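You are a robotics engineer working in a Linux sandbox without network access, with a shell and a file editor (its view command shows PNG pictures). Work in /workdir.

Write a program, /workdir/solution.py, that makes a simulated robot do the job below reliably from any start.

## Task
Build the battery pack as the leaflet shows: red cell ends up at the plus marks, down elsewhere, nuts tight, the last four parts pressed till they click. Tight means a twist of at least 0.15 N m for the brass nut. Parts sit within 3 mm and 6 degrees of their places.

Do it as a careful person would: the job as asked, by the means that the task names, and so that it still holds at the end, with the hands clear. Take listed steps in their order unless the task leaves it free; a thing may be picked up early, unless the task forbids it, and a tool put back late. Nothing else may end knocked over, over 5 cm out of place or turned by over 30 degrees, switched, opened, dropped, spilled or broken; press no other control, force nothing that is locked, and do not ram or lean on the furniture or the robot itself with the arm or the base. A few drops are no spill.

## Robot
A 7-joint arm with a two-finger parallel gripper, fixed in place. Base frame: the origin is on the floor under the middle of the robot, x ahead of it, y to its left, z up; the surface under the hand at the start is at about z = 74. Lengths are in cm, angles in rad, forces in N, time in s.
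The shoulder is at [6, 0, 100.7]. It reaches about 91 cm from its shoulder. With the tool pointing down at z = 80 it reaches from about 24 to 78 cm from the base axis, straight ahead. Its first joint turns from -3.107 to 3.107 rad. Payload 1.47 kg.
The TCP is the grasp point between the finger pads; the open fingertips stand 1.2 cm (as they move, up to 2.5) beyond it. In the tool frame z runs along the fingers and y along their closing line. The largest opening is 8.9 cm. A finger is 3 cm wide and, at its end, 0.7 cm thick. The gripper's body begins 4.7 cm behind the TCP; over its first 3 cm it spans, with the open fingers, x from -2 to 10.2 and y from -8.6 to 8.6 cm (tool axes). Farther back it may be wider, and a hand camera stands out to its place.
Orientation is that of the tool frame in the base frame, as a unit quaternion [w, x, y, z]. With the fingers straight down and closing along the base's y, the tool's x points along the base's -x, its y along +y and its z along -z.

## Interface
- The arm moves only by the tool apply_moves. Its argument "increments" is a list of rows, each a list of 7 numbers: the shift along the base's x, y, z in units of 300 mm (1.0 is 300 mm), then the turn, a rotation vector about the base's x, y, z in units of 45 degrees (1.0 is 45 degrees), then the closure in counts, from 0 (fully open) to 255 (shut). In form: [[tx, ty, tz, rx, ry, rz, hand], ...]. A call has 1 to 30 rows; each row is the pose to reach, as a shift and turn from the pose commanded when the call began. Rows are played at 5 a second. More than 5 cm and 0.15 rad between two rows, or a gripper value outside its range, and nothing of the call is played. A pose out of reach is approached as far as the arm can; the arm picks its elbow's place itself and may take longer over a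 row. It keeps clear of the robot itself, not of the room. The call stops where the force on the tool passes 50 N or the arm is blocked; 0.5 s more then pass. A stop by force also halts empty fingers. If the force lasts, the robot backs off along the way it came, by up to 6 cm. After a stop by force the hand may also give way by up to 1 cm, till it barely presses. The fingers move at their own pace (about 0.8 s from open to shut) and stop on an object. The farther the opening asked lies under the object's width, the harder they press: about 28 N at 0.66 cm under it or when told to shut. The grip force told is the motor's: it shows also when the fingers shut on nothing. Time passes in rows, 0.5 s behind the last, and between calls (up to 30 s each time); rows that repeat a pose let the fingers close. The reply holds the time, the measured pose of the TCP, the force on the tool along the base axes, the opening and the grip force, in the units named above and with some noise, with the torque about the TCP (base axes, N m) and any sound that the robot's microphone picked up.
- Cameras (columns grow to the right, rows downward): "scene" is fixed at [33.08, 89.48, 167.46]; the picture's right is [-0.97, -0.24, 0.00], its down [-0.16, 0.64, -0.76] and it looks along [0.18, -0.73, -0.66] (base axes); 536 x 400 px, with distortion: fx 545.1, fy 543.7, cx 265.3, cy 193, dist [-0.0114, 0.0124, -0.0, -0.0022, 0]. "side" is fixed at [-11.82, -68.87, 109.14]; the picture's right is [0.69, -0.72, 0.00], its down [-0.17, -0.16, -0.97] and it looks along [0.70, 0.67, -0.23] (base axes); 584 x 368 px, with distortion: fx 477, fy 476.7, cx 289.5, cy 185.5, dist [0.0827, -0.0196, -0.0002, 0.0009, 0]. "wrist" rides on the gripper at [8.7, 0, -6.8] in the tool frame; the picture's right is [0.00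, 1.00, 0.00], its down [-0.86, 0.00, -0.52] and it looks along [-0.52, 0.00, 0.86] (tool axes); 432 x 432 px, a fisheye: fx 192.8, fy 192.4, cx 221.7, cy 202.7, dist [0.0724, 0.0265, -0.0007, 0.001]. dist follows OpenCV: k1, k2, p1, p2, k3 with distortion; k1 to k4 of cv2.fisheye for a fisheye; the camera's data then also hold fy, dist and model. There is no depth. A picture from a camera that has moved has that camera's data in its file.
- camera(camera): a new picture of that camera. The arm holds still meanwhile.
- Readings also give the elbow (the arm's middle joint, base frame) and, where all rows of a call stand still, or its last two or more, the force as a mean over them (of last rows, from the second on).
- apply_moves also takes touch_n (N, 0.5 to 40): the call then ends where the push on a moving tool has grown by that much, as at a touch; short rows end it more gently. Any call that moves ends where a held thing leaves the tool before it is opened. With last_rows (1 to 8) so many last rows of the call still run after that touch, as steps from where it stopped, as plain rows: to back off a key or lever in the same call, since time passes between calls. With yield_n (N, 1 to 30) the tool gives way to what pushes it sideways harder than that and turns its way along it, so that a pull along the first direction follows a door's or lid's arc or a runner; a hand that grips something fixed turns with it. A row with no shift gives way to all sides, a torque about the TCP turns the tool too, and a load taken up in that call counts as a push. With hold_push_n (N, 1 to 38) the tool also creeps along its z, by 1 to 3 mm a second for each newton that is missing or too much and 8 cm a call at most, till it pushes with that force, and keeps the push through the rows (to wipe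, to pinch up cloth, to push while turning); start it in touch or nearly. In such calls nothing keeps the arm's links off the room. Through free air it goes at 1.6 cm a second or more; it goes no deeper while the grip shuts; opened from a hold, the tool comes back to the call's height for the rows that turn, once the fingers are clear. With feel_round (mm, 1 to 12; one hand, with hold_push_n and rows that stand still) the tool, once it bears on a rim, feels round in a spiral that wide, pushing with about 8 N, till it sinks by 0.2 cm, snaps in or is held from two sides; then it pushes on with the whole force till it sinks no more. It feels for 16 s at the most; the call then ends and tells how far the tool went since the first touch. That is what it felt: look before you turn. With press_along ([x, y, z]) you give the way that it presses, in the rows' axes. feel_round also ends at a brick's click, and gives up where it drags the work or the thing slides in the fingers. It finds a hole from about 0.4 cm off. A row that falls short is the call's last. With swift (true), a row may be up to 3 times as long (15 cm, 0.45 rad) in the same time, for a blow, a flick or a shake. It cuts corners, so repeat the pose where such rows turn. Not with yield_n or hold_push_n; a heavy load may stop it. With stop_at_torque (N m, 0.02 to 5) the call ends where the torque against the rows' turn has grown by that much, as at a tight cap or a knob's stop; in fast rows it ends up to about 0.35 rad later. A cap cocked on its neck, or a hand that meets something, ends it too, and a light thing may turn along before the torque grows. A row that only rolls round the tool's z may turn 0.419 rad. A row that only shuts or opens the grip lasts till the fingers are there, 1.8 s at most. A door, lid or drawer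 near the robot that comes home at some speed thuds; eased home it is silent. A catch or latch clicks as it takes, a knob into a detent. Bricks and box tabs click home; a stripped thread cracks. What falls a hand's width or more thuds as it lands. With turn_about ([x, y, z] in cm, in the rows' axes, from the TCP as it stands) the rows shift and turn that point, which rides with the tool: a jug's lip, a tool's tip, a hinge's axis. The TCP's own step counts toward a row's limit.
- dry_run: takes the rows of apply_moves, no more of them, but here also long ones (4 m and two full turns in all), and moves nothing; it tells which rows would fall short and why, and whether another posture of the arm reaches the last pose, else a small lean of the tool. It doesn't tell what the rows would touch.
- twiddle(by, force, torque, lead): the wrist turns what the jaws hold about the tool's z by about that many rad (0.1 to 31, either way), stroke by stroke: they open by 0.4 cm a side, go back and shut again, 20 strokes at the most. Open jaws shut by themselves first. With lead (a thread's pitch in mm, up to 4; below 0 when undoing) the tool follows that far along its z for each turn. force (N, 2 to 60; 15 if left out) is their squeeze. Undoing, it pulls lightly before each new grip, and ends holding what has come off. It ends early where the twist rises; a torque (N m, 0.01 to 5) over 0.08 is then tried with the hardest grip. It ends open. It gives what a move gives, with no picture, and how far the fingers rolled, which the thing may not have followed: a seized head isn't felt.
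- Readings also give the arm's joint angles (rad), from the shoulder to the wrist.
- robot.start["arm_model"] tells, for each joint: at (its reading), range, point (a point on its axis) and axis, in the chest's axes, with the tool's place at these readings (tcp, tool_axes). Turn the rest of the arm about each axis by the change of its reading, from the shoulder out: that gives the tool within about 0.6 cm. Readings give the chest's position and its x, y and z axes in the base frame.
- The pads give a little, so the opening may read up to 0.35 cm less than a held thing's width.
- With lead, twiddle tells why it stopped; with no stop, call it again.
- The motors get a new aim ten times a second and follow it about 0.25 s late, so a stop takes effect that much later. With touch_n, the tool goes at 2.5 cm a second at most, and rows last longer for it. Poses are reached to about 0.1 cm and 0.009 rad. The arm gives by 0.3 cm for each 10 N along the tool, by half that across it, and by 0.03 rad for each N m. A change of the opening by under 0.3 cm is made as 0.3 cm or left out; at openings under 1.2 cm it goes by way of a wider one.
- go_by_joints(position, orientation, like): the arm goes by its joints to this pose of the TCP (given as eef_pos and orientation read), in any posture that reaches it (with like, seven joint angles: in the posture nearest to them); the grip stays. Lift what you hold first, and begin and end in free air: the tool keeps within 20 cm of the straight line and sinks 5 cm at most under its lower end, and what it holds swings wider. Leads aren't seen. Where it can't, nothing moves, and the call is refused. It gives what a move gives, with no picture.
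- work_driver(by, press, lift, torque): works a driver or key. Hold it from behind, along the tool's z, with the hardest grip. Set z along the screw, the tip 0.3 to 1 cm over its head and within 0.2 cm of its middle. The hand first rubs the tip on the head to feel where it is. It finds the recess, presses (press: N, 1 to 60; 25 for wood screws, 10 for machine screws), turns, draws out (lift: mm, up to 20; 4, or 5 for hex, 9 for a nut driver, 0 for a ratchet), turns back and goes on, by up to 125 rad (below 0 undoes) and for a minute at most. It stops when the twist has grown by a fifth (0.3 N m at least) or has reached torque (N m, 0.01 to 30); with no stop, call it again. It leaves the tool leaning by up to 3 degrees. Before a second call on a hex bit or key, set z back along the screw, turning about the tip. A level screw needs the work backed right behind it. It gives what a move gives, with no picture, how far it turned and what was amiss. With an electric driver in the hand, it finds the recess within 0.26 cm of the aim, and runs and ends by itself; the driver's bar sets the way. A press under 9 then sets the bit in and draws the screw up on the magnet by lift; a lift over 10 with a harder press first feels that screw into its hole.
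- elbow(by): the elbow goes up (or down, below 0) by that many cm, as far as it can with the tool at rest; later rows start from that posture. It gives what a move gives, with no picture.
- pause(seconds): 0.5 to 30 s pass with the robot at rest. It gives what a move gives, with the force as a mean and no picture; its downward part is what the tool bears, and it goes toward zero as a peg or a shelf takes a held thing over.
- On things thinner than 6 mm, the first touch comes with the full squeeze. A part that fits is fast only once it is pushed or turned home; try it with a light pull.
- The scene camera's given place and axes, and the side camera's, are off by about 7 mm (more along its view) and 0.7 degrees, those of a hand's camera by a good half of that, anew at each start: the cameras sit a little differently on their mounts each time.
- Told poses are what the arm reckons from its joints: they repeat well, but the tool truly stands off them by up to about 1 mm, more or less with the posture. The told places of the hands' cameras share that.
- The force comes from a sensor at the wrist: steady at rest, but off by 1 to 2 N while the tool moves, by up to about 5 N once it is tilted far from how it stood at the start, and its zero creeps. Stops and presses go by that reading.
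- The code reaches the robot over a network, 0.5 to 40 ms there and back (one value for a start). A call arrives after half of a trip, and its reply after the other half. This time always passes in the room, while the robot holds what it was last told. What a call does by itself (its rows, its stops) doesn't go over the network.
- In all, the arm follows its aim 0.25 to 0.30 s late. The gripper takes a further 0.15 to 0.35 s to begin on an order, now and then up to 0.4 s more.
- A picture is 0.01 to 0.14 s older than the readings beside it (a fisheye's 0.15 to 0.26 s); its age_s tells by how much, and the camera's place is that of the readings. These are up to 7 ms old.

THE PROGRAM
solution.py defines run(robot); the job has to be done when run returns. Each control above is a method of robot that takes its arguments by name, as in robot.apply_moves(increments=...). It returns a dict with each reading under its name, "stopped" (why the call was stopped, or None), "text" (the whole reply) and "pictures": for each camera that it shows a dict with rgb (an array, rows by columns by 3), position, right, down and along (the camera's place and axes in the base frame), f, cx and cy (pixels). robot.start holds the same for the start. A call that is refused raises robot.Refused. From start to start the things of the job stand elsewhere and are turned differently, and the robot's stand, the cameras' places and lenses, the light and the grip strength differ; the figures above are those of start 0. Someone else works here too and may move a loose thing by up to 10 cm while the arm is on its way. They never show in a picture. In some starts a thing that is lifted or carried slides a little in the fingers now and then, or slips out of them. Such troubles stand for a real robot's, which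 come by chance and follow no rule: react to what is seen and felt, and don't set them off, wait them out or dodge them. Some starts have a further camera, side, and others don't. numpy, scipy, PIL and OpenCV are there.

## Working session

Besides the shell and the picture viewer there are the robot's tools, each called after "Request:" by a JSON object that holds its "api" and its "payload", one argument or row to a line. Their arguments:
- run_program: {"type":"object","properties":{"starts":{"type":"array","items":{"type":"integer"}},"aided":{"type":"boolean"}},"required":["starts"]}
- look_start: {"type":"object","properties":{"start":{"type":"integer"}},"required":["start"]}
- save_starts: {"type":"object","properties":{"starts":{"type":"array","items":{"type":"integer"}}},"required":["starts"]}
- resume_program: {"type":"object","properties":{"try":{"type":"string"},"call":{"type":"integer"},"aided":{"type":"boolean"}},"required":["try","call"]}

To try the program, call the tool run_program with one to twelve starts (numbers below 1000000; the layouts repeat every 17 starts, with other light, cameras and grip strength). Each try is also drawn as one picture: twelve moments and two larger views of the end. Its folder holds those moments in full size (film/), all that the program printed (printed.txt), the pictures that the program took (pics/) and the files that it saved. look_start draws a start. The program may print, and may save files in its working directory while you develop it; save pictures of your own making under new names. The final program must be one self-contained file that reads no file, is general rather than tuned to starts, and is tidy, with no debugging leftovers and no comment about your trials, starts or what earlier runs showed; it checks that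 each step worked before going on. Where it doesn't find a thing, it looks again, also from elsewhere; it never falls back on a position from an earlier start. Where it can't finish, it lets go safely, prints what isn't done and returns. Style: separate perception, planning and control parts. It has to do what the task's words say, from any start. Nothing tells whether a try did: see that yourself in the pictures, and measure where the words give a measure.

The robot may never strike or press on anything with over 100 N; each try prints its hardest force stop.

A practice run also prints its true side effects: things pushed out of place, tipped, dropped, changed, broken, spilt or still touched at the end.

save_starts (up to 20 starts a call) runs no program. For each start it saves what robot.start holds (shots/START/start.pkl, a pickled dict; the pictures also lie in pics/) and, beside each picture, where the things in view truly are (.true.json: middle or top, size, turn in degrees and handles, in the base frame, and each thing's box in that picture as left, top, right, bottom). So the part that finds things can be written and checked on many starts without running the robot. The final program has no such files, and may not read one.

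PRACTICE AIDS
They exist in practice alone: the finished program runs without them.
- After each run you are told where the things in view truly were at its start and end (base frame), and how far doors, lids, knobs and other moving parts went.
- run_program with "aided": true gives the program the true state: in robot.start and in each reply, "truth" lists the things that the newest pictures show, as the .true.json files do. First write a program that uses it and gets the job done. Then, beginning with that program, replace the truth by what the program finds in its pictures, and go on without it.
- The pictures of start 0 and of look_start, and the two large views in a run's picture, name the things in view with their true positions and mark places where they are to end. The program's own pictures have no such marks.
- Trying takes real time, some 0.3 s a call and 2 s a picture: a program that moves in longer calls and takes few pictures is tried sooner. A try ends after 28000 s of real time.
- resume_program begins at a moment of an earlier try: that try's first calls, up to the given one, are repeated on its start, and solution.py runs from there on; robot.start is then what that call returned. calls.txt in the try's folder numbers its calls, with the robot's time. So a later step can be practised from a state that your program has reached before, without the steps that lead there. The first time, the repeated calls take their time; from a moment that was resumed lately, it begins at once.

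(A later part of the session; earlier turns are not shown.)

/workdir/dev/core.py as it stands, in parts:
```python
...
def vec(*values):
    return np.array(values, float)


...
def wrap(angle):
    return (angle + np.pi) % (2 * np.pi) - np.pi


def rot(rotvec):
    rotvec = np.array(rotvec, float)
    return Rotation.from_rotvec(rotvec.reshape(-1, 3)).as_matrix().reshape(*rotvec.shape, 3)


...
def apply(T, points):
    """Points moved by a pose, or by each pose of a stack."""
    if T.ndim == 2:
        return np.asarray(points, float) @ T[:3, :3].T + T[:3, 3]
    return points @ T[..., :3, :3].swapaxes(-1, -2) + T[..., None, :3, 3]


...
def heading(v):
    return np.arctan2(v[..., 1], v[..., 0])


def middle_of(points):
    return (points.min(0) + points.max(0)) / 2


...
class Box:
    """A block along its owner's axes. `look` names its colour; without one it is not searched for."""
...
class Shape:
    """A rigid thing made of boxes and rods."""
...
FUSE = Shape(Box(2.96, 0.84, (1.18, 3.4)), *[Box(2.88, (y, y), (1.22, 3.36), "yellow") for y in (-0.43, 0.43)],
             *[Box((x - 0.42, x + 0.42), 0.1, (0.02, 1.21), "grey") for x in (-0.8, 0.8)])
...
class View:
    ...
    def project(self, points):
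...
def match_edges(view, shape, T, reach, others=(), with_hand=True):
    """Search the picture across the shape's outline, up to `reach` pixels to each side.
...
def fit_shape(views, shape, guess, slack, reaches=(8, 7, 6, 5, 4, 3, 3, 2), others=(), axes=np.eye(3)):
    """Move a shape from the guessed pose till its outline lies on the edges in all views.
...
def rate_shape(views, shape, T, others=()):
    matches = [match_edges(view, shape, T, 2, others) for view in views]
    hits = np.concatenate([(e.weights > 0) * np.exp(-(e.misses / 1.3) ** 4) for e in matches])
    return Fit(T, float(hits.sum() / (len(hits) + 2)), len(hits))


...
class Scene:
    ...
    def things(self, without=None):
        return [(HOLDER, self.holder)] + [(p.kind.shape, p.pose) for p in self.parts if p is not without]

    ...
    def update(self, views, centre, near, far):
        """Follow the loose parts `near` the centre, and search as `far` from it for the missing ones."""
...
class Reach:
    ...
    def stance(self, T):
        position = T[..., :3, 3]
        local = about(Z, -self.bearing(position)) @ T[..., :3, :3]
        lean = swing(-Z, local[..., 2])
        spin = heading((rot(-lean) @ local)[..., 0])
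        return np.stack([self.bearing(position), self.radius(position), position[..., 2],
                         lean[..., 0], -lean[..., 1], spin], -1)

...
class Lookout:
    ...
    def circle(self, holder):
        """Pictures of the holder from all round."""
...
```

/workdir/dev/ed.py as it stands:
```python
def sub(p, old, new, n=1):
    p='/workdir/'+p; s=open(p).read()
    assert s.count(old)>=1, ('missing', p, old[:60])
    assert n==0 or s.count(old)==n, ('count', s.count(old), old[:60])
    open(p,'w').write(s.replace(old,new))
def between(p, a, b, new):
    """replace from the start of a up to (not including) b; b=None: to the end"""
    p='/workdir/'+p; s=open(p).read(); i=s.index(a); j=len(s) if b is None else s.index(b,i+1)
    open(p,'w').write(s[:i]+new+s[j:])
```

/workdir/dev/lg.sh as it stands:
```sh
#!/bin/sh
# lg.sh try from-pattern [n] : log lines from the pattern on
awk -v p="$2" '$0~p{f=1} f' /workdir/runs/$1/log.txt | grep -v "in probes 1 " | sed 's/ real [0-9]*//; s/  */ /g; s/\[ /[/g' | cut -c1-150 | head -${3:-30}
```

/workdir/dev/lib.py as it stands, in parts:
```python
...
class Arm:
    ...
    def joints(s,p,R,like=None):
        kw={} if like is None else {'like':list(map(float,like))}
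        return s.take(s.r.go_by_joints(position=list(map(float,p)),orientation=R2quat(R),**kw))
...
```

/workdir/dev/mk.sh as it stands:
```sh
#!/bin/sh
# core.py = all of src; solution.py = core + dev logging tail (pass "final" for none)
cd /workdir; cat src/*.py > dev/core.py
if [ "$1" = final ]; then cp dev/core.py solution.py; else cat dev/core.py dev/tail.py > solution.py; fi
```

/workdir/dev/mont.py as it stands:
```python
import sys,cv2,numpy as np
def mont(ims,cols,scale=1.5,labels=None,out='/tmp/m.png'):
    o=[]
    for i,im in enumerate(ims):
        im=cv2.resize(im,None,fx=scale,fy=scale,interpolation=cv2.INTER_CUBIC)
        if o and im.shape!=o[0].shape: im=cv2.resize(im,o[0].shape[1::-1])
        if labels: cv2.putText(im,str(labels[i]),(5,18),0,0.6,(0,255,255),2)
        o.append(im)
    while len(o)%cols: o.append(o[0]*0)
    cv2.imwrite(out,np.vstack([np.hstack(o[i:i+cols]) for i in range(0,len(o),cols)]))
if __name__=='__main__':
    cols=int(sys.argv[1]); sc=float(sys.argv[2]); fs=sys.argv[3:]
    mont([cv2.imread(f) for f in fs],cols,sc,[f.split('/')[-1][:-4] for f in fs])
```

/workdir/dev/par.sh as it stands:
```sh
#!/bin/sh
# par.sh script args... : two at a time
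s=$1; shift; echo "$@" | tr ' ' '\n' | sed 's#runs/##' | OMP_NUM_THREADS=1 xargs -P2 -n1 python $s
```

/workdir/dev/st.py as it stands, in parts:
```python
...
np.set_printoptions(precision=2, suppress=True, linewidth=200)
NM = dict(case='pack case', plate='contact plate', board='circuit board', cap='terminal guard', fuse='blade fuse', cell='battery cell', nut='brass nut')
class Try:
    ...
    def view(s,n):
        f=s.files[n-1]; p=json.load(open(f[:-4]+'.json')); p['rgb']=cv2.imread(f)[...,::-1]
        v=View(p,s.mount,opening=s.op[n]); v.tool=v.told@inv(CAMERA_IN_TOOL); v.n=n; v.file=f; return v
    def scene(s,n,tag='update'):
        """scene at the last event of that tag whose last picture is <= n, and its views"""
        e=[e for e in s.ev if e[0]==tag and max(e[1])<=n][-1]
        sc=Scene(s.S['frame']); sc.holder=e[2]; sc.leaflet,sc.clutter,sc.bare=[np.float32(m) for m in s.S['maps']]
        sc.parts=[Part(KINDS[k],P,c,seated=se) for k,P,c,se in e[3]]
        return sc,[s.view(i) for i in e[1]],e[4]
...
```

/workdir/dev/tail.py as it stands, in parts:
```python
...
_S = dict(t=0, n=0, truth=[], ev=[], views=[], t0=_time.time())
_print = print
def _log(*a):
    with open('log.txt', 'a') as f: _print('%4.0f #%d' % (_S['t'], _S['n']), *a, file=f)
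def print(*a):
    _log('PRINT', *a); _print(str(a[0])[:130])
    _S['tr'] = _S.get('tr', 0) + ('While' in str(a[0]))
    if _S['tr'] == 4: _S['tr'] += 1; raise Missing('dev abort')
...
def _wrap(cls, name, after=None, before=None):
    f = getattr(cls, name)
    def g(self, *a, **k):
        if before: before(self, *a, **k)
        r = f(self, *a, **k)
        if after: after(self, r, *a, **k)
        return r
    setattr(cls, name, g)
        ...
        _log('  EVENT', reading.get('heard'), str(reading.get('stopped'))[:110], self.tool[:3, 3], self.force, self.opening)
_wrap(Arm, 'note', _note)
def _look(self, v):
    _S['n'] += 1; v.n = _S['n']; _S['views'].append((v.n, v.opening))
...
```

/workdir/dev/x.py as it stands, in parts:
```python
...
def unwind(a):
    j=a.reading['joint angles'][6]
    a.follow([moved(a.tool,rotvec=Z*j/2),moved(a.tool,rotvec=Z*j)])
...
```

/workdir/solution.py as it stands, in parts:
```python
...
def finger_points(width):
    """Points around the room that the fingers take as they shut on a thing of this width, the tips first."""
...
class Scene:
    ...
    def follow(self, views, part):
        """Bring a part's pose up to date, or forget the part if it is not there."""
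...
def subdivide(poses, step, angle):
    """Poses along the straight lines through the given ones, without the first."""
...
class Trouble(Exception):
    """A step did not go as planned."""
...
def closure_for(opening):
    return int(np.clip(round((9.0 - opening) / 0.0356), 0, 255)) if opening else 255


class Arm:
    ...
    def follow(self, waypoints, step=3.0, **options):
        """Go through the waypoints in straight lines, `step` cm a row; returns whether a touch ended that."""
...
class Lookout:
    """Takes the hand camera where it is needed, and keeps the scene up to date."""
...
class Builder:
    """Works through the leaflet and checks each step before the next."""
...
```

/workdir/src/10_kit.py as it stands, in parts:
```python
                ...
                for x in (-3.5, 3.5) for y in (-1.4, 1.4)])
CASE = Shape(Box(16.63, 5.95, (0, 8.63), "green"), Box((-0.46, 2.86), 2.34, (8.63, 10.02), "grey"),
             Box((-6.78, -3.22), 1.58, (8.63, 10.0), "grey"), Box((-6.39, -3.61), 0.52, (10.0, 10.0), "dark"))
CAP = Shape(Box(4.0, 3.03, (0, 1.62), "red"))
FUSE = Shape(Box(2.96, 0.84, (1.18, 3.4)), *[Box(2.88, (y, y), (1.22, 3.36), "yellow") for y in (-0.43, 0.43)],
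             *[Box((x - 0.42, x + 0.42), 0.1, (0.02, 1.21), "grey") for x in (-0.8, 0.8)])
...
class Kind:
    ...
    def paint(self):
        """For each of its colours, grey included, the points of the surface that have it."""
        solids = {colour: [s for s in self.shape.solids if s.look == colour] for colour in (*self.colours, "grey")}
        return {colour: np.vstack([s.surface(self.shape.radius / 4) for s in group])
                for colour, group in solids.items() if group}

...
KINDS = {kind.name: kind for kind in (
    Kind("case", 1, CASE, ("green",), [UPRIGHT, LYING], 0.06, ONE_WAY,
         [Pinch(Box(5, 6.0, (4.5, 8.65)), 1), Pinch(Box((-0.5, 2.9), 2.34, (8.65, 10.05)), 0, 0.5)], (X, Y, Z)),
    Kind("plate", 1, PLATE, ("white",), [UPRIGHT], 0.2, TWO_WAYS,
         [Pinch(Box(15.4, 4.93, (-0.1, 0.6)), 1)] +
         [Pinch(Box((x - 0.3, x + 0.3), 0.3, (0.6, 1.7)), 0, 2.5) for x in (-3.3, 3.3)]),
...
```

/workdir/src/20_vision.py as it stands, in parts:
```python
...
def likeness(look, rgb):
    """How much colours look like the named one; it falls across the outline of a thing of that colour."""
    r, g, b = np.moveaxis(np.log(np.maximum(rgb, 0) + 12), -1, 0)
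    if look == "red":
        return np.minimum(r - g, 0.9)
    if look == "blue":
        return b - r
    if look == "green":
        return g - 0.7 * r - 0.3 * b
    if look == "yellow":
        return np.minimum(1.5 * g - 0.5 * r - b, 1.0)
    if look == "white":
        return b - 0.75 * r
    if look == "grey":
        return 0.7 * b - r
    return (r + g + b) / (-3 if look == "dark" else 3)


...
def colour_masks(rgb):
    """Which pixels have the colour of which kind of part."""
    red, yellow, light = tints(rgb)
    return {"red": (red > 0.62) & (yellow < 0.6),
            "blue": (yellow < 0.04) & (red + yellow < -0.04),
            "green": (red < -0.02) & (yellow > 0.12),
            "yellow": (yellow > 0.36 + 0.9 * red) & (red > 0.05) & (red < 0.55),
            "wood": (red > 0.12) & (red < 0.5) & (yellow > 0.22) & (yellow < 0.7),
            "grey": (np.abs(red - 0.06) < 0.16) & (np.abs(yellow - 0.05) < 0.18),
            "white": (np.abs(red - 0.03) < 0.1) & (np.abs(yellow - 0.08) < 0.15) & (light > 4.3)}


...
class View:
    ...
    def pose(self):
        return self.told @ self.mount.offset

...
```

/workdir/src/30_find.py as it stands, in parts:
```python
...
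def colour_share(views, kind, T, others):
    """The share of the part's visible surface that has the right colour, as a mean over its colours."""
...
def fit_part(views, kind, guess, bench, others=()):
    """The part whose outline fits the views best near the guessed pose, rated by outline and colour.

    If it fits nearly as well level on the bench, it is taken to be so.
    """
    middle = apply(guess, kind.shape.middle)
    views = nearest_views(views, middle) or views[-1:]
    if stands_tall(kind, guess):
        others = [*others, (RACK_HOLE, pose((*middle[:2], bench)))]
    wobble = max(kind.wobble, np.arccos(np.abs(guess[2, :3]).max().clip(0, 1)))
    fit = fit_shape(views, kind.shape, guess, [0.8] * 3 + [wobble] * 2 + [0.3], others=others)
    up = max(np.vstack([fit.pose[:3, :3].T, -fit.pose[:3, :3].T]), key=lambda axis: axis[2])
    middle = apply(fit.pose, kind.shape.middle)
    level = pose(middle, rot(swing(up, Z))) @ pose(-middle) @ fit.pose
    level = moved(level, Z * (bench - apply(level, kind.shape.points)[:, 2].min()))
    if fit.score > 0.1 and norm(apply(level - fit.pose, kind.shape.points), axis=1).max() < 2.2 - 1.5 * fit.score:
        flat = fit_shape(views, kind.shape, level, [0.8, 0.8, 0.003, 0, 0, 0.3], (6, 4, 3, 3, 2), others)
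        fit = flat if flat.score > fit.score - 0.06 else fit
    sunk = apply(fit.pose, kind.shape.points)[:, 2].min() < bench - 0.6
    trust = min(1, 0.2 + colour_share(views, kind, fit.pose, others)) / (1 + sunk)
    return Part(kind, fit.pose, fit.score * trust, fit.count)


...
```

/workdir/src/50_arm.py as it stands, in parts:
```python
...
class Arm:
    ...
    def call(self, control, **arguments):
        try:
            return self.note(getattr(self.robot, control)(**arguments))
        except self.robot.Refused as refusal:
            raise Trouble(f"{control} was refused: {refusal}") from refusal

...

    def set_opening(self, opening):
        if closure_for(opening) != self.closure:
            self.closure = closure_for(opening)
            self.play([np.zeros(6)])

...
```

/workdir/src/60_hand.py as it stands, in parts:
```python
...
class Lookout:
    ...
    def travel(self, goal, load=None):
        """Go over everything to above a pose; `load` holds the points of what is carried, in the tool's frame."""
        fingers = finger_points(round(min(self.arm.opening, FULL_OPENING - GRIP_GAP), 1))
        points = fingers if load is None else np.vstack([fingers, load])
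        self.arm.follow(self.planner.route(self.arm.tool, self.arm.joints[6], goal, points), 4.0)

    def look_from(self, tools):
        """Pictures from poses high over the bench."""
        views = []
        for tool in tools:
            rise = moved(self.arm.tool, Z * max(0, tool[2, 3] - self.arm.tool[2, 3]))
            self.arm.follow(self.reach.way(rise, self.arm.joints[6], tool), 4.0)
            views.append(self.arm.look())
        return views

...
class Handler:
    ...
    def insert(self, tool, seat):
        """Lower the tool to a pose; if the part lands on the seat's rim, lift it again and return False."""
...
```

```bash
cd /workdir && python - <<'E'
import sys; sys.path.insert(0,'dev')
from ed import *
sub('src/50_arm.py','''    def set_opening(self''','''    def take_posture(self, joints):
        """Bring the joints as near to these angles as the tool's present pose allows."""
        x, y, z, w = Rotation.from_matrix(self.tool[:3, :3]).as_quat().tolist()
        self.call("go_by_joints", position=self.tool[:3, 3].tolist(), orientation=[w, x, y, z], like=joints.tolist())

    def set_opening(self''')
sub('src/60_hand.py','''    def look_from(self''','''    def unwind(self):
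        """The first and third joint slowly wind up against each other; undo that high over the bench."""
        bearing, radius, *_, spin = self.reach.stance(self.arm.tool)
        if abs(self.arm.joints[2]) > 0.5:
            spin = np.clip(spin, -2, 2)
            self.travel(self.reach.tool(bearing, np.clip(radius, 45, 60), self.scene.bench + 26, spin=spin))
            with contextlib.suppress(Trouble):
                self.arm.take_posture(vec(bearing, 0.2, 0, 1.7, 0, 1.3, -spin))

    def look_from(self''')
sub('src/60_hand.py','''        views = []
        for tool in self.planner.outlooks''','''        self.unwind()
        views = []
        for tool in self.planner.outlooks''')
sub('src/10_kit.py','''(8.63, 10.02), "grey"),
             Box((-6.78, -3.22), 1.58, (8.63, 10.0), "grey"), Box((-6.39, -3.61), 0.52, (10.0, 10.0), "dark"))''','''(8.63, 10.02), "black"),
             Box((-6.78, -3.22), 1.58, (8.63, 10.0), "black"))''')
sub('src/10_kit.py','''        """For each of its colours, grey included, the points of the surface that have it."""
        solids = {colour: [s for s in self.shape.solids if s.look == colour] for colour in (*self.colours, "grey")}''','''        """For each of its colours, grey and black included, the points of the surface that have it."""
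        solids = {c: [s for s in self.shape.solids if s.look == c] for c in (*self.colours, "grey", "black")}''')
sub('src/20_vision.py','(-3 if look == "dark" else 3)','(3 if look == "bright" else -3)')
sub('src/20_vision.py','''            "white": (np.abs''','''            "black": (np.abs(red - 0.06) < 0.16) & (np.abs(yellow - 0.05) < 0.2) & (light < 4.7),
            "white": (np.abs''')
sub('src/30_find.py','''    trust = min(1, 0.2 + colour_share(views, kind, fit.pose, others)) / (1 + sunk)''','''    on_its_head = kind.name in ("case", "fuse") and fit.pose[2, 2] < -0.7
    trust = min(1, 0.2 + colour_share(views, kind, fit.pose, others)) / (2 if sunk or on_its_head else 1)''')
sub('dev/tail.py',"_wrap(Arm, 'note', _note)","_wrap(Arm, 'note', _note)\n_wrap(Arm, 'take_posture', lambda self, r, j: _log('  unwound', _S['j'], self.joints[:3]), lambda self, j: _S.update(j=self.joints[:3]))")
E
sh dev/mk.sh; cat > dev/t_flip.py <<'E'
"""Margins between the right way round and the flips, over recorded inspections."""
import sys; sys.path.insert(0,'/workdir/dev')
from st import *
for name in sys.argv[1:]:
    t=Try(name); out=[]
    for e in [e for e in t.ev if e[0]=='after']:
        pre=[x for x in t.ev if x[0]=='update' and x[1]==e[1]][0]
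        for k in ('case','fuse'):
            ps=[P for n,P,c,se in e[3] if n==k and not se and (norm(apply(P,KINDS[k].shape.middle)[:2]-pre[4][0][:2])<2 or len(e[1])>5)]
            if not ps or ps[0][2,2]<-.5: continue
            sc,V,_=t.scene(max(e[1]),'after'); p=[p for p in sc.parts if p.kind.name==k][0]; m=middle_of(p.kind.body)
            s=[fit_part(V,p.kind,p.pose@pose(m,rot(np.pi*f))@pose(-m),sc.bench,sc.things(p)).score for f in (0*X,*p.kind.flips)]
            out.append((s[0]-max(s[1:]),'%s#%d t%.0f %s'%(k,max(e[1]),np.degrees(np.arccos(p.pose[2,2].clip(-1,1))),np.array(s))))
    print(name,len(out),'; '.join(o[1] for o in sorted(out)[:2]))
E
sh dev/par.sh dev/t_flip.py runs/031* runs/029*
```

```text
031_start34 13 fuse#212 t1 [0.6  0.18 0.41 0.34]; fuse#215 t1 [0.58 0.19 0.35 0.29]
031_start35 15 fuse#226 t1 [0.56 0.16 0.35 0.37]; case#20 t90 [0.71 0.46 0.46 0.5 ]
031_start38 8 case#174 t90 [0.9  0.48 0.47 0.72]; case#177 t90 [0.92 0.47 0.47 0.74]
031_start40 15 case#20 t90 [0.75 0.49 0.5  0.67]; fuse#215 t1 [0.56 0.18 0.29 0.37]
031_start45 17 case#160 t90 [0.96 0.57 0.56 0.82]; case#155 t90 [0.96 0.57 0.56 0.78]
031_start48 2 case#20 t90 [0.74 0.5  0.5  0.67]; fuse#20 t90 [0.95 0.43 0.24 0.23]
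031_start47 12 fuse#200 t4 [0.48 0.15 0.34 0.28]; fuse#197 t2 [0.52 0.16 0.32 0.33]
029_start1 2 case#20 t90 [0.81 0.5  0.5  0.58]; fuse#20 t90 [0.81 0.43 0.38 0.36]
031_start49 12 case#20 t90 [0.92 0.52 0.52 0.73]; case#158 t90 [0.9  0.5  0.48 0.69]
029_start10 14 case#20 t90 [0.7  0.48 0.49 0.69]; fuse#222 t2 [0.46 0.14 0.29 0.26]
029_start11 20 case#207 t90 [0.93 0.57 0.57 0.78]; case#167 t90 [0.94 0.57 0.56 0.78]
029_start2 16 case#176 t90 [0.94 0.56 0.53 0.79]; case#179 t90 [0.95 0.57 0.55 0.74]
029_start4 5 case#176 t90 [0.86 0.5  0.49 0.63]; case#168 t90 [0.92 0.47 0.46 0.65]
029_start3 11 case#20 t90 [0.89 0.49 0.5  0.72]; case#154 t90 [0.93 0.51 0.52 0.7 ]
029_start8 10 fuse#212 t1 [0.53 0.16 0.31 0.35]; fuse#215 t2 [0.42 0.14 0.23 0.22]
029_start9 14 case#154 t90 [0.95 0.52 0.53 0.74]; fuse#208 t1 [0.53 0.16 0.3  0.27]
```

```bash
cd /workdir && cat > /tmp/a.py <<'E'
import sys; sys.path.insert(0,'/workdir/dev')
from st import *
ims=[]
for name,n in (('029_start8',215),('031_start47',200)):
    t=Try(name); sc,V,_=t.scene(n,'after'); p=[p for p in sc.parts if p.kind.name=='fuse'][0]; O=sc.things(p)
    print(rate_shape(V,FUSE,p.pose,O),colour_share(V,p.kind,p.pose,O))
    for v in V:
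        im=cv2.resize(cv2.imread(v.file),None,fx=4,fy=4,interpolation=cv2.INTER_CUBIC); e=match_edges(v,FUSE,p.pose,2,O)
        for q,w,m in zip(v.project(e.points),e.weights,e.misses): cv2.circle(im,tuple(np.int32((q+.5)*4)),2,(0,255,0) if w>0 and abs(m)<1.2 else (0,0,255),-1)
        ims.append(cv2.getRectSubPix(im,(360,360),tuple(map(float,(v.project(p.middle+.5*Z)+.5)*4))))
mont(ims,6,.7)
E
python /tmp/a.py
```

```text
Fit(pose=array([[-0.03, -1.  , -0.01, 57.61],
       [ 1.  , -0.03,  0.03, 17.95],
       [-0.03, -0.01,  1.  , 84.76],
       [ 0.  ,  0.  ,  0.  ,  1.  ]]), score=0.5404571707000996, count=139) 0.7477064220183487
Fit(pose=array([[ 0.02,  1.  , -0.01, 57.57],
       [-1.  ,  0.02, -0.06, 18.23],
       [-0.06,  0.01,  1.  , 84.63],
       [ 0.  ,  0.  ,  0.  ,  1.  ]]), score=0.512806313163645, count=133) 0.7476190476190476
```

View /tmp/m.png

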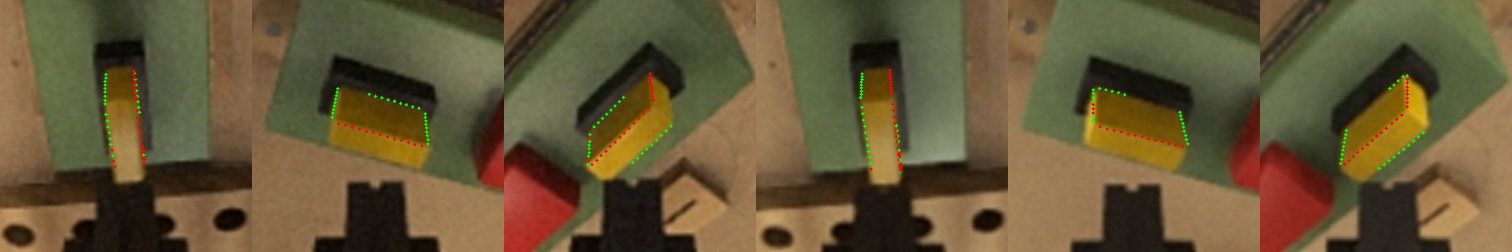

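```bash
cd /workdir && cat > /tmp/a.py <<'E'
import sys; sys.path.insert(0,'/workdir/dev')
from st import *
import collections
bl=FUSE.solids[3:]
S={'faces':FUSE,'box':Shape(Box(2.88,0.85,(1.22,3.36),'yellow'),*bl),'box2':Shape(Box(2.82,0.78,(1.26,3.32),'yellow'),*bl)}
E=collections.defaultdict(list)
for d in sorted(glob.glob('runs/031*')+glob.glob('runs/029*')):
    t=Try(d[5:])
    for e in t.ev:
        tr=[x for x in (e[4] if e[0]!='update' else None) or [] if x['name']=='blade fuse']
        if not tr: continue
        c=vec(*tr[0]['centre'])
        if e[0]=='after':
            pre=[x for x in t.ev if x[0]=='update' and x[1]==e[1]][0]
            if norm(c[:2]-pre[4][0][:2])>2 and len(e[1])<5: continue
            sc,V,_=t.scene(max(e[1]),'after'); p=[p for p in sc.parts if p.kind.name=='fuse']
            if not p: continue
            p=p[0]
            for k,sh in S.items():
                q=fit_part(V,replace(p.kind,shape=sh),p.pose,sc.bench,sc.things(p))
                E[('survey' if len(V)>5 else 'up' if p.pose[2,2]>.7 else 'lying',k)].append([q.score,*np.abs(q.middle-c),abs(np.degrees(np.arccos(q.pose[2,2]))-tr[0]['tilt']),abs(np.degrees(wrap(4*(heading(q.pose[:3,0])-np.radians(tr[0]['yaw'])))/4))])
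        elif e[0]=='hand' and e[2]=='fuse':
            v=t.view(e[1][0])
            for k,sh in S.items():
                kk=replace(KINDS['fuse'],shape=sh); f=fit_shape([v], sh, v.tool @ e[3], [0.1, 0.02, 0.4, 0.01, 0.07, 0.01],(10, 8, 6, 4, 3, 3, 2), axes=v.tool[:3, :3])
                E[('hand',k)].append([f.score,*np.abs(apply(f.pose,sh.middle)-c),abs(np.degrees(np.arccos(f.pose[2,2]))-tr[0]['tilt']),0])
for k in sorted(E): a=np.array(E[k]); print(k,len(a),'min %.2f'%a[:,0].min(),a.mean(0),a.max(0)[1:])
E
python /tmp/a.py
```

```text
('hand', 'box') 21 min 0.41 [0.88 0.05 0.05 0.09 0.96 0.  ] [0.19 0.16 0.35 4.11 0.  ]
('hand', 'box2') 21 min 0.43 [0.87 0.05 0.05 0.1  1.14 0.  ] [0.19 0.15 0.38 2.77 0.  ]
('hand', 'faces') 21 min 0.48 [0.69 0.06 0.05 0.1  0.98 0.  ] [0.23 0.16 0.37 3.47 0.  ]
('lying', 'box') 41 min 0.00 [0.72 2.3  5.12 1.87 0.57 7.14] [13.02 29.75 10.73  2.98 39.57]
('lying', 'box2') 41 min 0.00 [0.73 2.29 5.12 1.86 0.6  7.05] [13.   29.76 10.73  2.98 39.57]
('lying', 'faces') 41 min 0.00 [0.71 2.3  5.12 1.87 0.59 7.24] [13.04 29.75 10.74  3.45 39.57]
('survey', 'box') 17 min 0.83 [0.89 0.08 0.07 0.05 0.03 0.49] [0.16 0.16 0.13 0.59 1.04]
('survey', 'box2') 17 min 0.82 [0.9  0.08 0.05 0.06 0.71 0.52] [ 0.18  0.12  0.39 12.    0.98]
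('survey', 'faces') 17 min 0.76 [0.89 0.08 0.07 0.06 0.09 0.52] [0.19 0.15 0.13 1.5  1.02]
('up', 'box') 20 min 0.73 [0.88 0.06 0.06 0.06 0.84 0.38] [0.15 0.19 0.19 1.84 1.39]
('up', 'box2') 20 min 0.71 [0.85 0.06 0.05 0.05 1.43 0.41] [0.15 0.15 0.2  2.58 1.13]
('up', 'faces') 20 min 0.42 [0.55 0.07 0.08 0.07 1.54 0.35] [0.16 0.19 0.25 4.81 1.05]
```

```bash
cd /workdir && python - <<'E'
import sys; sys.path.insert(0,'dev')
from ed import *
sub('src/10_kit.py','''Box(2.96, 0.84, (1.18, 3.4)), *[Box(2.88, (y, y), (1.22, 3.36), "yellow") for y in (-0.43, 0.43)],''','''Box(2.88, 0.85, (1.22, 3.36), "yellow"),''')
E
cat > /tmp/b.py <<'E'
import sys; sys.path.insert(0,'/workdir/dev')
from st import *
t=Try('031_start47')
for e in t.ev[-22:]:
    if e[0]=='after': print(e[1],[(x['name'],x['centre'],x['size']) for x in e[4] if x['name'] in('blade fuse','terminal guard')],[P[:3,3] for k,P,c,s in e[3] if k=='fuse'])
E
python /tmp/b.py; sh dev/mk.sh
```

```text
[165, 166, 167] [('blade fuse', [44.5, -17.1, 74.4], [2.9, 0.9, 3.4])] [array([ 43.33, -18.24,  74.37])]
[168, 169, 170] [('blade fuse', [44.5, -17.1, 74.4], [2.9, 0.9, 3.4])] [array([ 43.33, -18.24,  74.37])]
[173, 174, 175] [('blade fuse', [44.5, -17.1, 74.4], [2.9, 0.9, 3.4])] [array([ 43.33, -18.24,  74.37])]
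[176, 177, 178] [('blade fuse', [44.5, -17.1, 74.4], [2.9, 0.9, 3.4])] [array([ 43.33, -18.24,  74.37])]
[179, 180, 181] [('blade fuse', [44.5, -17.1, 74.4], [2.9, 0.9, 3.4])] [array([ 43.33, -18.24,  74.37])]
[184, 185, 186] [('blade fuse', [44.5, -17.1, 74.4], [2.9, 0.9, 3.4])] [array([ 43.33, -18.24,  74.37])]
[187, 188, 189] [('blade fuse', [44.5, -17.1, 74.4], [2.9, 0.9, 3.4])] [array([ 43.33, -18.24,  74.37])]
[190, 191, 192] [('blade fuse', [44.5, -17.1, 74.4], [2.9, 0.9, 3.4])] [array([ 43.37, -18.25,  74.37])]
[195, 196, 197] [('blade fuse', [57.6, 18.1, 86.9], [2.9, 0.9, 3.4])] [array([57.57, 18.25, 85.14])]
[198, 199, 200] [('blade fuse', [57.6, 18.0, 86.4], [2.9, 0.9, 3.4])] [array([57.57, 18.23, 84.63])]
```

```bash
cd /workdir && cat > /tmp/b.py <<'E'
import sys; sys.path.insert(0,'/workdir/dev')
from st import *
for d in sorted(glob.glob('runs/031*')+glob.glob('runs/029*')):
  t=Try(d[5:])
  for e in t.ev:
    if e[0]=='after':
        tr=[x['centre'] for x in e[4] or [] if x['name']=='blade fuse']; P=[apply(P,FUSE.middle) for k,P,c,s in e[3] if k=='fuse']
        if tr and P and norm(P[0]-tr[0])>1: print(d,e[1][-1],tr,P)
E
python /tmp/b.py | head -12
```

```text
runs/029_start1 23 [[26.9, -36.3, 74.4]] [array([ 25.13, -57.76,  74.36])]
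runs/029_start1 28 [[26.9, -36.3, 74.4]] [array([ 25.13, -57.76,  74.36])]
runs/029_start1 31 [[26.9, -36.3, 74.4]] [array([ 25.13, -57.76,  74.36])]
runs/029_start1 36 [[26.9, -36.3, 74.4]] [array([ 25.13, -57.76,  74.36])]
runs/029_start1 60 [[26.9, -36.3, 74.4]] [array([ 13.88, -65.95,  85.13])]
runs/029_start1 63 [[26.9, -36.3, 74.4]] [array([ 13.88, -65.95,  85.13])]
runs/029_start1 68 [[26.9, -36.3, 74.4]] [array([ 13.88, -65.95,  85.13])]
runs/029_start1 71 [[26.9, -36.3, 74.4]] [array([ 13.88, -65.95,  85.13])]
runs/029_start1 76 [[26.9, -36.3, 74.4]] [array([ 13.88, -65.95,  85.13])]
runs/029_start1 79 [[26.9, -36.3, 74.4]] [array([ 13.88, -65.95,  85.13])]
runs/029_start1 84 [[26.9, -36.3, 74.4]] [array([ 13.88, -65.95,  85.13])]
runs/029_start1 87 [[26.9, -36.3, 74.4]] [array([ 13.88, -65.95,  85.13])]
```

```bash
cd /workdir && cat > dev/inject.py <<'E'


# ---------------- development: let go of parts in mid-carry ----------------
_S['tr'] = 99
_travel = Lookout.travel
def travel(self, goal, load=None):
    rng = _S.setdefault('rng', np.random.default_rng(int(abs(self.arm.mount.offset[0, 3]) * 1e6)))
    if load is None or not _S.get('armed') or rng.random() > _S['armed']:
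        if load is not None and _S.get('cell'): _S['armed'] = 0
        return _travel(self, goal, load)
    _S['armed'] = 0; arm = self.arm
    route = subdivide([arm.tool, *self.planner.route(arm.tool, arm.joints[6], goal, np.vstack([finger_points(round(min(arm.opening, 7.7), 1)), load]))], 4, .13)
    k = int(min(len(route) - 1, rng.integers(1, 10)))
    arm.follow(route[:k], 4.0); arm.closure = closure_for(arm.opening + 0.7); arm.follow(route[k:k + 4], 4.0); arm.set_opening(0)
    raise Trouble('FAKE slip at %s' % arm.tool[:3, 3])
Lookout.travel = travel
_steps = Builder.steps
def steps(self):
    def guard(name, f):
        _S['cell'] = 'cell' in name; _S['armed'] = 0.5 if _S['cell'] else 0.8
        try: f()
        except (Trouble, Missing) as t:
            print('FAILED %s: %s' % (name, t)); _S['f'] = _S.get('f', 0) + 1
            if _S['f'] > 1 or not _S['cell']: raise
    return [(n, functools.partial(guard, n, f)) for n, f in _steps(self)]
Builder.steps = steps
def print(*a):
    _log('PRINT', *a)
    if 'While' not in str(a[0]): _print(str(a[0])[:100])
E
sh dev/mk.sh && cat dev/inject.py >> solution.py
```

```text
(no output)
```

Request:
{"api": "run_program", "payload": {
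  "starts": [55,56,58,62,63,65],
  "aided": true
}}

```text
start 55: the program ran to its end; ended at 3237 s after 1539 calls; force stops 0; side effects: none; picture: runs/034_start55/film.png
truly, at the start (base frame, cm): battery cell middle [38.9, 35.4, 77.2], turned 83.0 degrees; battery cell middle [59.0, 30.2, 77.8], turned 90.0 degrees; battery cell middle [63.4, 30.2, 77.8], turned 90.0 degrees; battery cell middle [58.9, 34.6, 77.8], turned 90.0 degrees; battery cell middle [59.3, 43.5, 77.2], turned 53.0 degrees; battery cell middle [72.2, 30.2, 77.8], turned 90.0 degrees; battery cell middle [72.1, 34.6, 77.8], turned 90.0 degrees; battery cell middle [37.3, 19.5, 77.2], turned -90.0 degrees; battery cell middle [67.8, 30.2, 77.8], turned 90.0 degrees; battery cell middle [63.3, 34.6, 77.8], turned 90.0 degrees; contact plate middle [71.6, -0.7, 76.1], turned 172.0 degrees; brass nut middle [70.1, 24.4, 74.7], turned 137.0 degrees; brass nut middle [72.2, 18.7, 74.7], turned 96.0 degrees; circuit board middle [71.5, 17.0, 75.8], turned -1.0 degrees; pack case middle [50.9, -19.2, 77.0], turned 40.0 degrees; blade fuse middle [47.0, 18.9, 74.4], turned -117.0 degrees
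truly, at the end (base frame, cm): battery cell middle [56.3, 17.7, 78.5], turned 49.0 degrees; battery cell middle [58.9, 15.4, 78.5], turned 154.0 degrees; battery cell middle [58.9, 17.7, 78.5], turned -11.0 degrees; battery cell middle [56.3, 15.4, 78.5], turned 152.0 degrees; battery cell middle [56.3, 13.0, 78.5], turned 24.0 degrees; battery cell middle [58.9, 8.3, 78.5], turned 105.0 degrees; battery cell middle [56.3, 10.7, 78.5], turned 85.0 degrees; battery cell middle [58.9, 13.0, 78.5], turned -124.0 degrees; battery cell middle [58.9, 10.7, 78.5], turned 145.0 degrees; battery cell middle [71.6, 13.6, 74.9], turned 57.0 degrees; contact plate middle [57.7, 13.0, 82.6], turned -90.0 degrees; brass nut middle [57.6, 6.4, 83.1], turned 128.0 degrees; circuit board middle [57.7, 13.0, 83.3], turned -90.0 degrees; pack case middle [57.6, 13.0, 81.0], turned -90.0 degrees; blade fuse middle [57.6, 17.9, 86.4], turned 90.0 degrees; terminal guard middle [57.6, 11.8, 85.5], turned -90.0 degrees
FAILED placing cell 5 of the front row: cell 5 of the front row could not be placed
The battery pack is built.

start 56: the program ran to its end; ended at 2918 s after 1423 calls; force stops 0; side effects: none; picture: runs/034_start56/film.png
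truly, at the start (base frame, cm): battery cell middle [44.1, 7.9, 77.2], turned -36.0 degrees; battery cell middle [56.7, 17.3, 77.8], turned 90.0 degrees; battery cell middle [62.5, 13.4, 77.2], turned -63.0 degrees; battery cell middle [56.7, 21.7, 77.8], turned 90.0 degrees; battery cell middle [66.0, 32.9, 77.2], turned 137.0 degrees; battery cell middle [74.0, 10.0, 77.2], turned -164.0 degrees; battery cell middle [69.9, 21.7, 77.8], turned 90.0 degrees; battery cell middle [48.9, 6.1, 77.2], turned 81.0 degrees; battery cell middle [65.5, 17.3, 77.8], turned 90.0 degrees; battery cell middle [61.1, 21.7, 77.8], turned 90.0 degrees; contact plate middle [47.4, -6.4, 75.3], turned -114.0 degrees; brass nut middle [68.3, 8.0, 74.7], turned 113.0 degrees; brass nut middle [68.6, -11.5, 74.7], turned 96.0 degrees; circuit board middle [80.7, -30.7, 75.0], turned 46.0 degrees; pack case middle [44.0, -22.3, 77.0], turned 9.0 degrees; blade fuse middle [74.7, -14.2, 74.4], turned 82.0 degrees
truly, at the end (base frame, cm): battery cell middle [58.9, -6.7, 78.5], turned 9.0 degrees; battery cell middle [58.9, 0.3, 78.5], turned -11.0 degrees; battery cell middle [58.9, -2.0, 78.5], turned -168.0 degrees; battery cell middle [56.3, 0.4, 78.5], turned 86.0 degrees; battery cell middle [56.3, -6.7, 78.5], turned -3.0 degrees; battery cell middle [56.3, 2.7, 78.5], turned -168.0 degrees; battery cell middle [56.3, -4.4, 78.5], turned -161.0 degrees; battery cell middle [58.9, 2.7, 78.5], turned 12.0 degrees; battery cell middle [58.9, -4.4, 78.5], turned -19.0 degrees; battery cell middle [56.3, -2.0, 78.5], turned 76.0 degrees; contact plate middle [57.6, -1.9, 82.6], turned 90.0 degrees; brass nut middle [57.6, 4.6, 83.1], turned -12.0 degrees; brass nut middle [57.6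, -8.6, 83.1], turned 142.0 degrees; circuit board middle [57.6, -1.9, 83.3], turned -89.0 degrees; pack case middle [57.6, -2.0, 81.0], turned -90.0 degrees; blade fuse middle [57.6, 3.0, 86.4], turned 90.0 degrees
The battery pack is built.

start 58: the program ran to its end; ended at 4563 s after 2232 calls; force stops 0; side effects: none; picture: runs/034_start58/film.png
truly, at the start (base frame, cm): battery cell middle [42.1, 41.6, 77.2], turned -94.0 degrees; battery cell middle [56.7, 32.3, 77.8], turned 90.0 degrees; battery cell middle [73.8, 24.7, 77.2], turned -55.0 degrees; battery cell middle [56.7, 36.7, 77.8], turned 90.0 degrees; battery cell middle [54.2, 43.1, 77.2], turned -136.0 degrees; battery cell middle [68.3, 26.0, 77.2], turned -41.0 degrees; battery cell middle [69.9, 36.7, 77.8], turned 90.0 degrees; battery cell middle [41.8, 26.4, 77.2], turned 162.0 degrees; battery cell middle [65.5, 32.3, 77.8], turned 90.0 degrees; battery cell middle [69.0, 42.5, 77.2], turned 13.0 degrees; contact plate middle [59.9, -16.5, 75.2], turned 71.0 degrees; brass nut middle [60.3, 26.4, 74.7], turned -106.0 degrees; brass nut middle [64.9, 17.9, 74.7], turned -177.0 degrees; circuit board middle [74.1, -20.7, 75.8], turned 29.0 degrees; pack case middle [45.5, -8.3, 77.0], turned 86.0 degrees; blade fuse middle [76.0, 4.5, 74.4], turned 36.0 degrees
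truly, at the end (base frame, cm): battery cell middle [56.3, 17.7, 78.5], turned -130.0 degrees; battery cell middle [64.9, 24.6, 74.9], turned 49.0 degrees; battery cell middle [58.9, 17.7, 78.5], turned -139.0 degrees; battery cell middle [58.9, 10.7, 78.5], turned 141.0 degrees; battery cell middle [71.8, 71.6, 74.9], turned -113.0 degrees; battery cell middle [65.3, 27.0, 74.9], turned -127.0 degrees; battery cell middle [71.2, 36.1, 77.3], turned 9.0 degrees; battery cell middle [58.8, 13.0, 78.5], turned -144.0 degrees; battery cell middle [58.9, 15.4, 78.5], turned 147.0 degrees; battery cell middle [58.8, 8.3, 78.5], turned 40.0 degrees; contact plate middle [59.9, -16.5, 75.2], turned 71.0 degrees; brass nut middle [60.1, 26.6, 74.7], turned -106.0 degrees; brass nut middle [64.9, 17.9, 74.7], turned -177.0 degrees; circuit board middle [39.8, -36.8, 74.6], turned 89.0 degrees; pack case middle [45.5, -8.3, 77.0], turned 86.0 degrees; blade fuse middle [76.0, 4.5, 74.4], turned 36.0 degrees
FAILED placing cell 2 of the front row: cell 2 of the front row could not be placed
FAILED placing cell 3 of the front row: cell 3 of the front row could not be placed
Stopped: cell 3 of the front row could not be placed. Not done: placing cell 3 of the front row, pla

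start 62: the program ran to its end; ended at 3253 s after 1711 calls; force stops 0; side effects: none; picture: runs/034_start62/film.png
truly, at the start (base frame, cm): battery cell middle [44.5, 12.1, 77.2], turned -24.0 degrees; battery cell middle [56.7, 12.3, 77.8], turned 90.0 degrees; battery cell middle [61.1, 12.3, 77.8], turned 90.0 degrees; battery cell middle [56.7, 16.7, 77.8], turned 90.0 degrees; battery cell middle [55.1, 25.2, 77.2], turned -46.0 degrees; battery cell middle [78.9, -1.9, 77.2], turned -14.0 degrees; battery cell middle [69.9, 16.7, 77.8], turned 90.0 degrees; battery cell middle [44.9, 4.2, 77.2], turned -45.0 degrees; battery cell middle [65.5, 12.3, 77.8], turned 90.0 degrees; battery cell middle [59.4, 26.7, 77.2], turned -163.0 degrees; contact plate middle [63.8, -37.2, 76.2], turned 47.0 degrees; brass nut middle [70.9, 6.3, 74.7], turned -40.0 degrees; brass nut middle [64.3, 0.7, 74.7], turned -154.0 degrees; circuit board middle [73.1, -15.8, 74.6], turned -10.0 degrees; pack case middle [43.2, -25.0, 77.0], turned -137.0 degrees; blade fuse middle [68.3, 24.6, 74.4], turned -172.0 degrees
truly, at the end (base frame, cm): battery cell middle [56.3, -2.4, 78.5], turned -32.0 degrees; battery cell middle [58.9, -4.7, 78.5], turned 146.0 degrees; battery cell middle [58.9, -7.1, 78.5], turned -12.0 degrees; battery cell middle [56.3, -4.7, 78.5], turned 56.0 degrees; battery cell middle [56.3, -7.0, 78.5], turned -83.0 degrees; battery cell middle [58.9, -11.8, 78.5], turned 12.0 degrees; battery cell middle [85.1, 28.0, 74.9], turned 42.0 degrees; battery cell middle [58.9, -2.4, 78.5], turned -171.0 degrees; battery cell middle [58.9, -9.4, 78.5], turned -14.0 degrees; battery cell middle [56.2, -9.4, 78.5], turned 108.0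 degrees; contact plate middle [57.5, -7.1, 82.6], turned 90.0 degrees; brass nut middle [57.6, -0.4, 83.3], turned 143.0 degrees; brass nut middle [65.0, 6.6, 75.1], turned 117.0 degrees; circuit board middle [73.1, -15.8, 74.6], turned -10.0 degrees; pack case middle [43.2, -25.0, 77.0], turned -137.0 degrees; blade fuse middle [68.3, 24.6, 74.4], turned -172.0 degrees
FAILED placing cell 5 of the front row: cell 5 of the front row could not be placed
FAILED screwing on the right nut: the right nut could not be placed
Stopped: the right nut could not be placed. Not done: screwing on the right nut, tightening the nuts

start 63: the program ran to its end; ended at 2451 s after 1194 calls; force stops 0; side effects: none; picture: runs/034_start63/film.png
truly, at the start (base frame, cm): battery cell middle [30.1, 13.3, 77.2], turned 171.0 degrees; battery cell middle [56.7, 17.3, 77.8], turned 90.0 degrees; battery cell middle [61.9, 10.8, 77.2], turned 66.0 degrees; battery cell middle [56.7, 21.7, 77.8], turned 90.0 degrees; battery cell middle [61.4, 26.1, 77.2], turned 79.0 degrees; battery cell middle [73.5, 4.7, 77.2], turned -81.0 degrees; battery cell middle [69.9, 21.7, 77.8], turned 90.0 degrees; battery cell middle [46.0, 0.5, 77.2], turned -141.0 degrees; battery cell middle [65.5, 17.3, 77.8], turned 90.0 degrees; battery cell middle [61.1, 21.7, 77.8], turned 90.0 degrees; contact plate middle [64.0, -19.9, 76.3], turned -99.0 degrees; brass nut middle [70.0, 9.1, 74.7], turned 82.0 degrees; brass nut middle [66.6, 0.6, 74.7], turned 73.0 degrees; circuit board middle [71.7, -24.0, 76.2], turned 77.0 degrees; pack case middle [53.1, -28.6, 79.0], turned -93.0 degrees; blade fuse middle [64.9, 36.1, 74.4], turned -46.0 degrees
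truly, at the end (base frame, cm): battery cell middle [56.3, -2.0, 78.5], turned -102.0 degrees; battery cell middle [58.9, 0.4, 78.5], turned 147.0 degrees; battery cell middle [58.9, -2.0, 78.5], turned -131.0 degrees; battery cell middle [56.3, 0.3, 78.5], turned 79.0 degrees; battery cell middle [56.2, 2.7, 78.5], turned 71.0 degrees; battery cell middle [56.3, -6.7, 78.5], turned -151.0 degrees; battery cell middle [56.3, -4.4, 78.5], turned 63.0 degrees; battery cell middle [58.9, 2.7, 78.5], turned -123.0 degrees; battery cell middle [58.9, -4.4, 78.5], turned -21.0 degrees; battery cell middle [58.9, -6.7, 78.5], turned -32.0 degrees; contact plate middle [57.7, -2.0, 82.6], turned -90.0 degrees; brass nut middle [57.6, -8.6, 83.1], turned 93.0 degrees; brass nut middle [57.6, 4.6, 83.1], turned 57.0 degrees; circuit board middle [68.3, -8.5, 74.9], turned 101.0 degrees; pack case middle [53.1, -28.6, 79.0], turned -93.0 degrees; blade fuse middle [64.9, 36.1, 74.4], turned -46.0 degrees
FAILED clicking in the circuit board: the circuit board could not be placed
Stopped: the circuit board could not be placed. Not done: clicking in the circuit board, clicking in

start 65: the program ran to its end; ended at 3296 s after 1614 calls; force stops 0; side effects: none; picture: runs/034_start65/film.png
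truly, at the start (base frame, cm): battery cell middle [40.4, 20.6, 77.2], turned 85.0 degrees; battery cell middle [56.7, 27.3, 77.8], turned 90.0 degrees; battery cell middle [48.3, 17.7, 77.2], turned -21.0 degrees; battery cell middle [56.7, 31.7, 77.8], turned 90.0 degrees; battery cell middle [57.4, 37.4, 77.2], turned 18.0 degrees; battery cell middle [75.9, 21.0, 77.2], turned -11.0 degrees; battery cell middle [69.9, 31.7, 77.8], turned 90.0 degrees; battery cell middle [52.1, 21.6, 77.2], turned 164.0 degrees; battery cell middle [65.5, 27.3, 77.8], turned 90.0 degrees; battery cell middle [61.1, 31.7, 77.8], turned 90.0 degrees; contact plate middle [66.6, -12.8, 76.4], turned -98.0 degrees; brass nut middle [67.4, 18.6, 74.7], turned 68.0 degrees; brass nut middle [74.9, 4.8, 74.7], turned -46.0 degrees; circuit board middle [66.4, 5.6, 76.3], turned -16.0 degrees; pack case middle [45.9, -9.3, 77.0], turned -88.0 degrees; blade fuse middle [45.5, 11.5, 74.4], turned 31.0 degrees
truly, at the end (base frame, cm): battery cell middle [58.9, 3.3, 78.5], turned 49.0 degrees; battery cell middle [58.8, 10.4, 78.5], turned 147.0 degrees; battery cell middle [58.9, 12.7, 78.5], turned 4.0 degrees; battery cell middle [58.9, 5.7, 78.5], turned 145.0 degrees; battery cell middle [56.3, 8.0, 78.5], turned 6.0 degrees; battery cell middle [56.3, 5.6, 78.5], turned -27.0 degrees; battery cell middle [56.3, 10.3, 78.5], turned 65.0 degrees; battery cell middle [58.9, 8.0, 78.5], turned -141.0 degrees; battery cell middle [56.3, 3.3, 78.5], turned -56.0 degrees; battery cell middle [56.3, 12.7, 78.5], turned 71.0 degrees; contact plate middle [57.6, 8.0, 82.6], turned -89.0 degrees; brass nut middle [57.6, 14.6, 83.1], turned 22.0 degrees; brass nut middle [57.6, 1.4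, 83.1], turned 98.0 degrees; circuit board middle [57.6, 8.0, 83.3], turned 91.0 degrees; pack case middle [57.6, 8.0, 81.0], turned -90.0 degrees; blade fuse middle [57.6, 13.0, 86.4], turned 90.0 degrees
The battery pack is built.
```

```bash
cd /workdir; for s in 55 56 58 62 63 65; do echo == $s $(grep -c FAKE runs/034_start$s/log.txt) unwound $(grep -c unwound runs/034_start$s/log.txt); grep "While" runs/034_start$s/log.txt | grep -v FAKE | sed 's/.*While placing //' | cut -c1-110 | uniq -c; done; sh dev/lg.sh 034_start55 "cell 5 of the front" 8
```

```text
== 55 7 unwound 29
      1 cell 5 of the back row: the fingers did not get hold of the cell
      9 cell 5 of the front row: the fingers did not get hold of the cell
== 56 7 unwound 18
      1 cell 5 of the front row: stopped in row 4: the held thing left the tool; the commanded pose is now the measure
== 58 4 unwound 15
      1 cell 1 of the back row: the cell does not go in
      1 cell 1 of the back row: stopped in row 5: the held thing left the tool; the commanded pose is now the measured
      2 cell 2 of the back row: the cell cannot be gripped
      1 cell 2 of the front row: the fingers did not get hold of the cell
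      2 cell 2 of the front row: the cell cannot be gripped
      1 cell 2 of the front row: the fingers did not get hold of the cell
      2 cell 2 of the front row: the cell cannot be gripped
      1 cell 2 of the front row: the fingers did not get hold of the cell
      1 cell 2 of the front row: the cell cannot be gripped
      1 cell 3 of the front row: the cell cannot be gripped
      1 cell 3 of the front row: the fingers did not get hold of the cell
      2 cell 3 of the front row: the cell cannot be gripped
      1 cell 3 of the front row: the fingers did not get hold of the cell
      2 cell 3 of the front row: the cell cannot be gripped
      1 cell 3 of the front row: the fingers did not get hold of the cell
      1 cell 3 of the front row: the cell cannot be gripped
== 62 7 unwound 31
      3 cell 2 of the front row: the cell does not go in
      1 cell 2 of the front row: the cell cannot be gripped
      4 cell 4 of the front row: the cell cannot be gripped
      9 cell 5 of the front row: the cell cannot be gripped
      1 the contact plate: the fingers did not get hold of the plate
      8 the right nut: the fingers did not get hold of the nut
== 63 3 unwound 10
      1 cell 5 of the back row: stopped in row 5: the held thing left the tool; the commanded pose is now the measured
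      1 cell 5 of the back row: the fingers did not get hold of the cell
      1 cell 3 of the front row: stopped in row 4: the held thing left the tool; the commanded pose is now the measure
      2 cell 5 of the front row: the fingers did not get hold of the cell
      8 the circuit board: the fingers did not get hold of the board
== 65 12 unwound 15
      1 the circuit board: the fingers did not get hold of the board
1263 #156 PRINT While placing cell 5 of the front row: the fingers did not get hold of the cell
1266 #156 unwound [-0.33 0.53 0.71] [0.11 0.45 0.09]
1286 #159 unwound [0.68 0.53 -0.71] [0.25 0.45 -0.1 ]
1301 #162 seen cell [71.61 13.6 74.9 ] t90 err[0.01 -0. 0. ] dt-0 s0.94
1301 #162 STAGE cell c4.9 w1.8 tilt 15/0 to [43.84 32.62 74.9 ]
1333 #163 PRINT While placing cell 5 of the front row: the fingers did not get hold of the cell
1336 #163 unwound [-0.34 0.53 0.71] [0.1 0.44 0.09]
1354 #166 unwound [0.67 0.53 -0.69] [0.25 0.45 -0.1 ]
```

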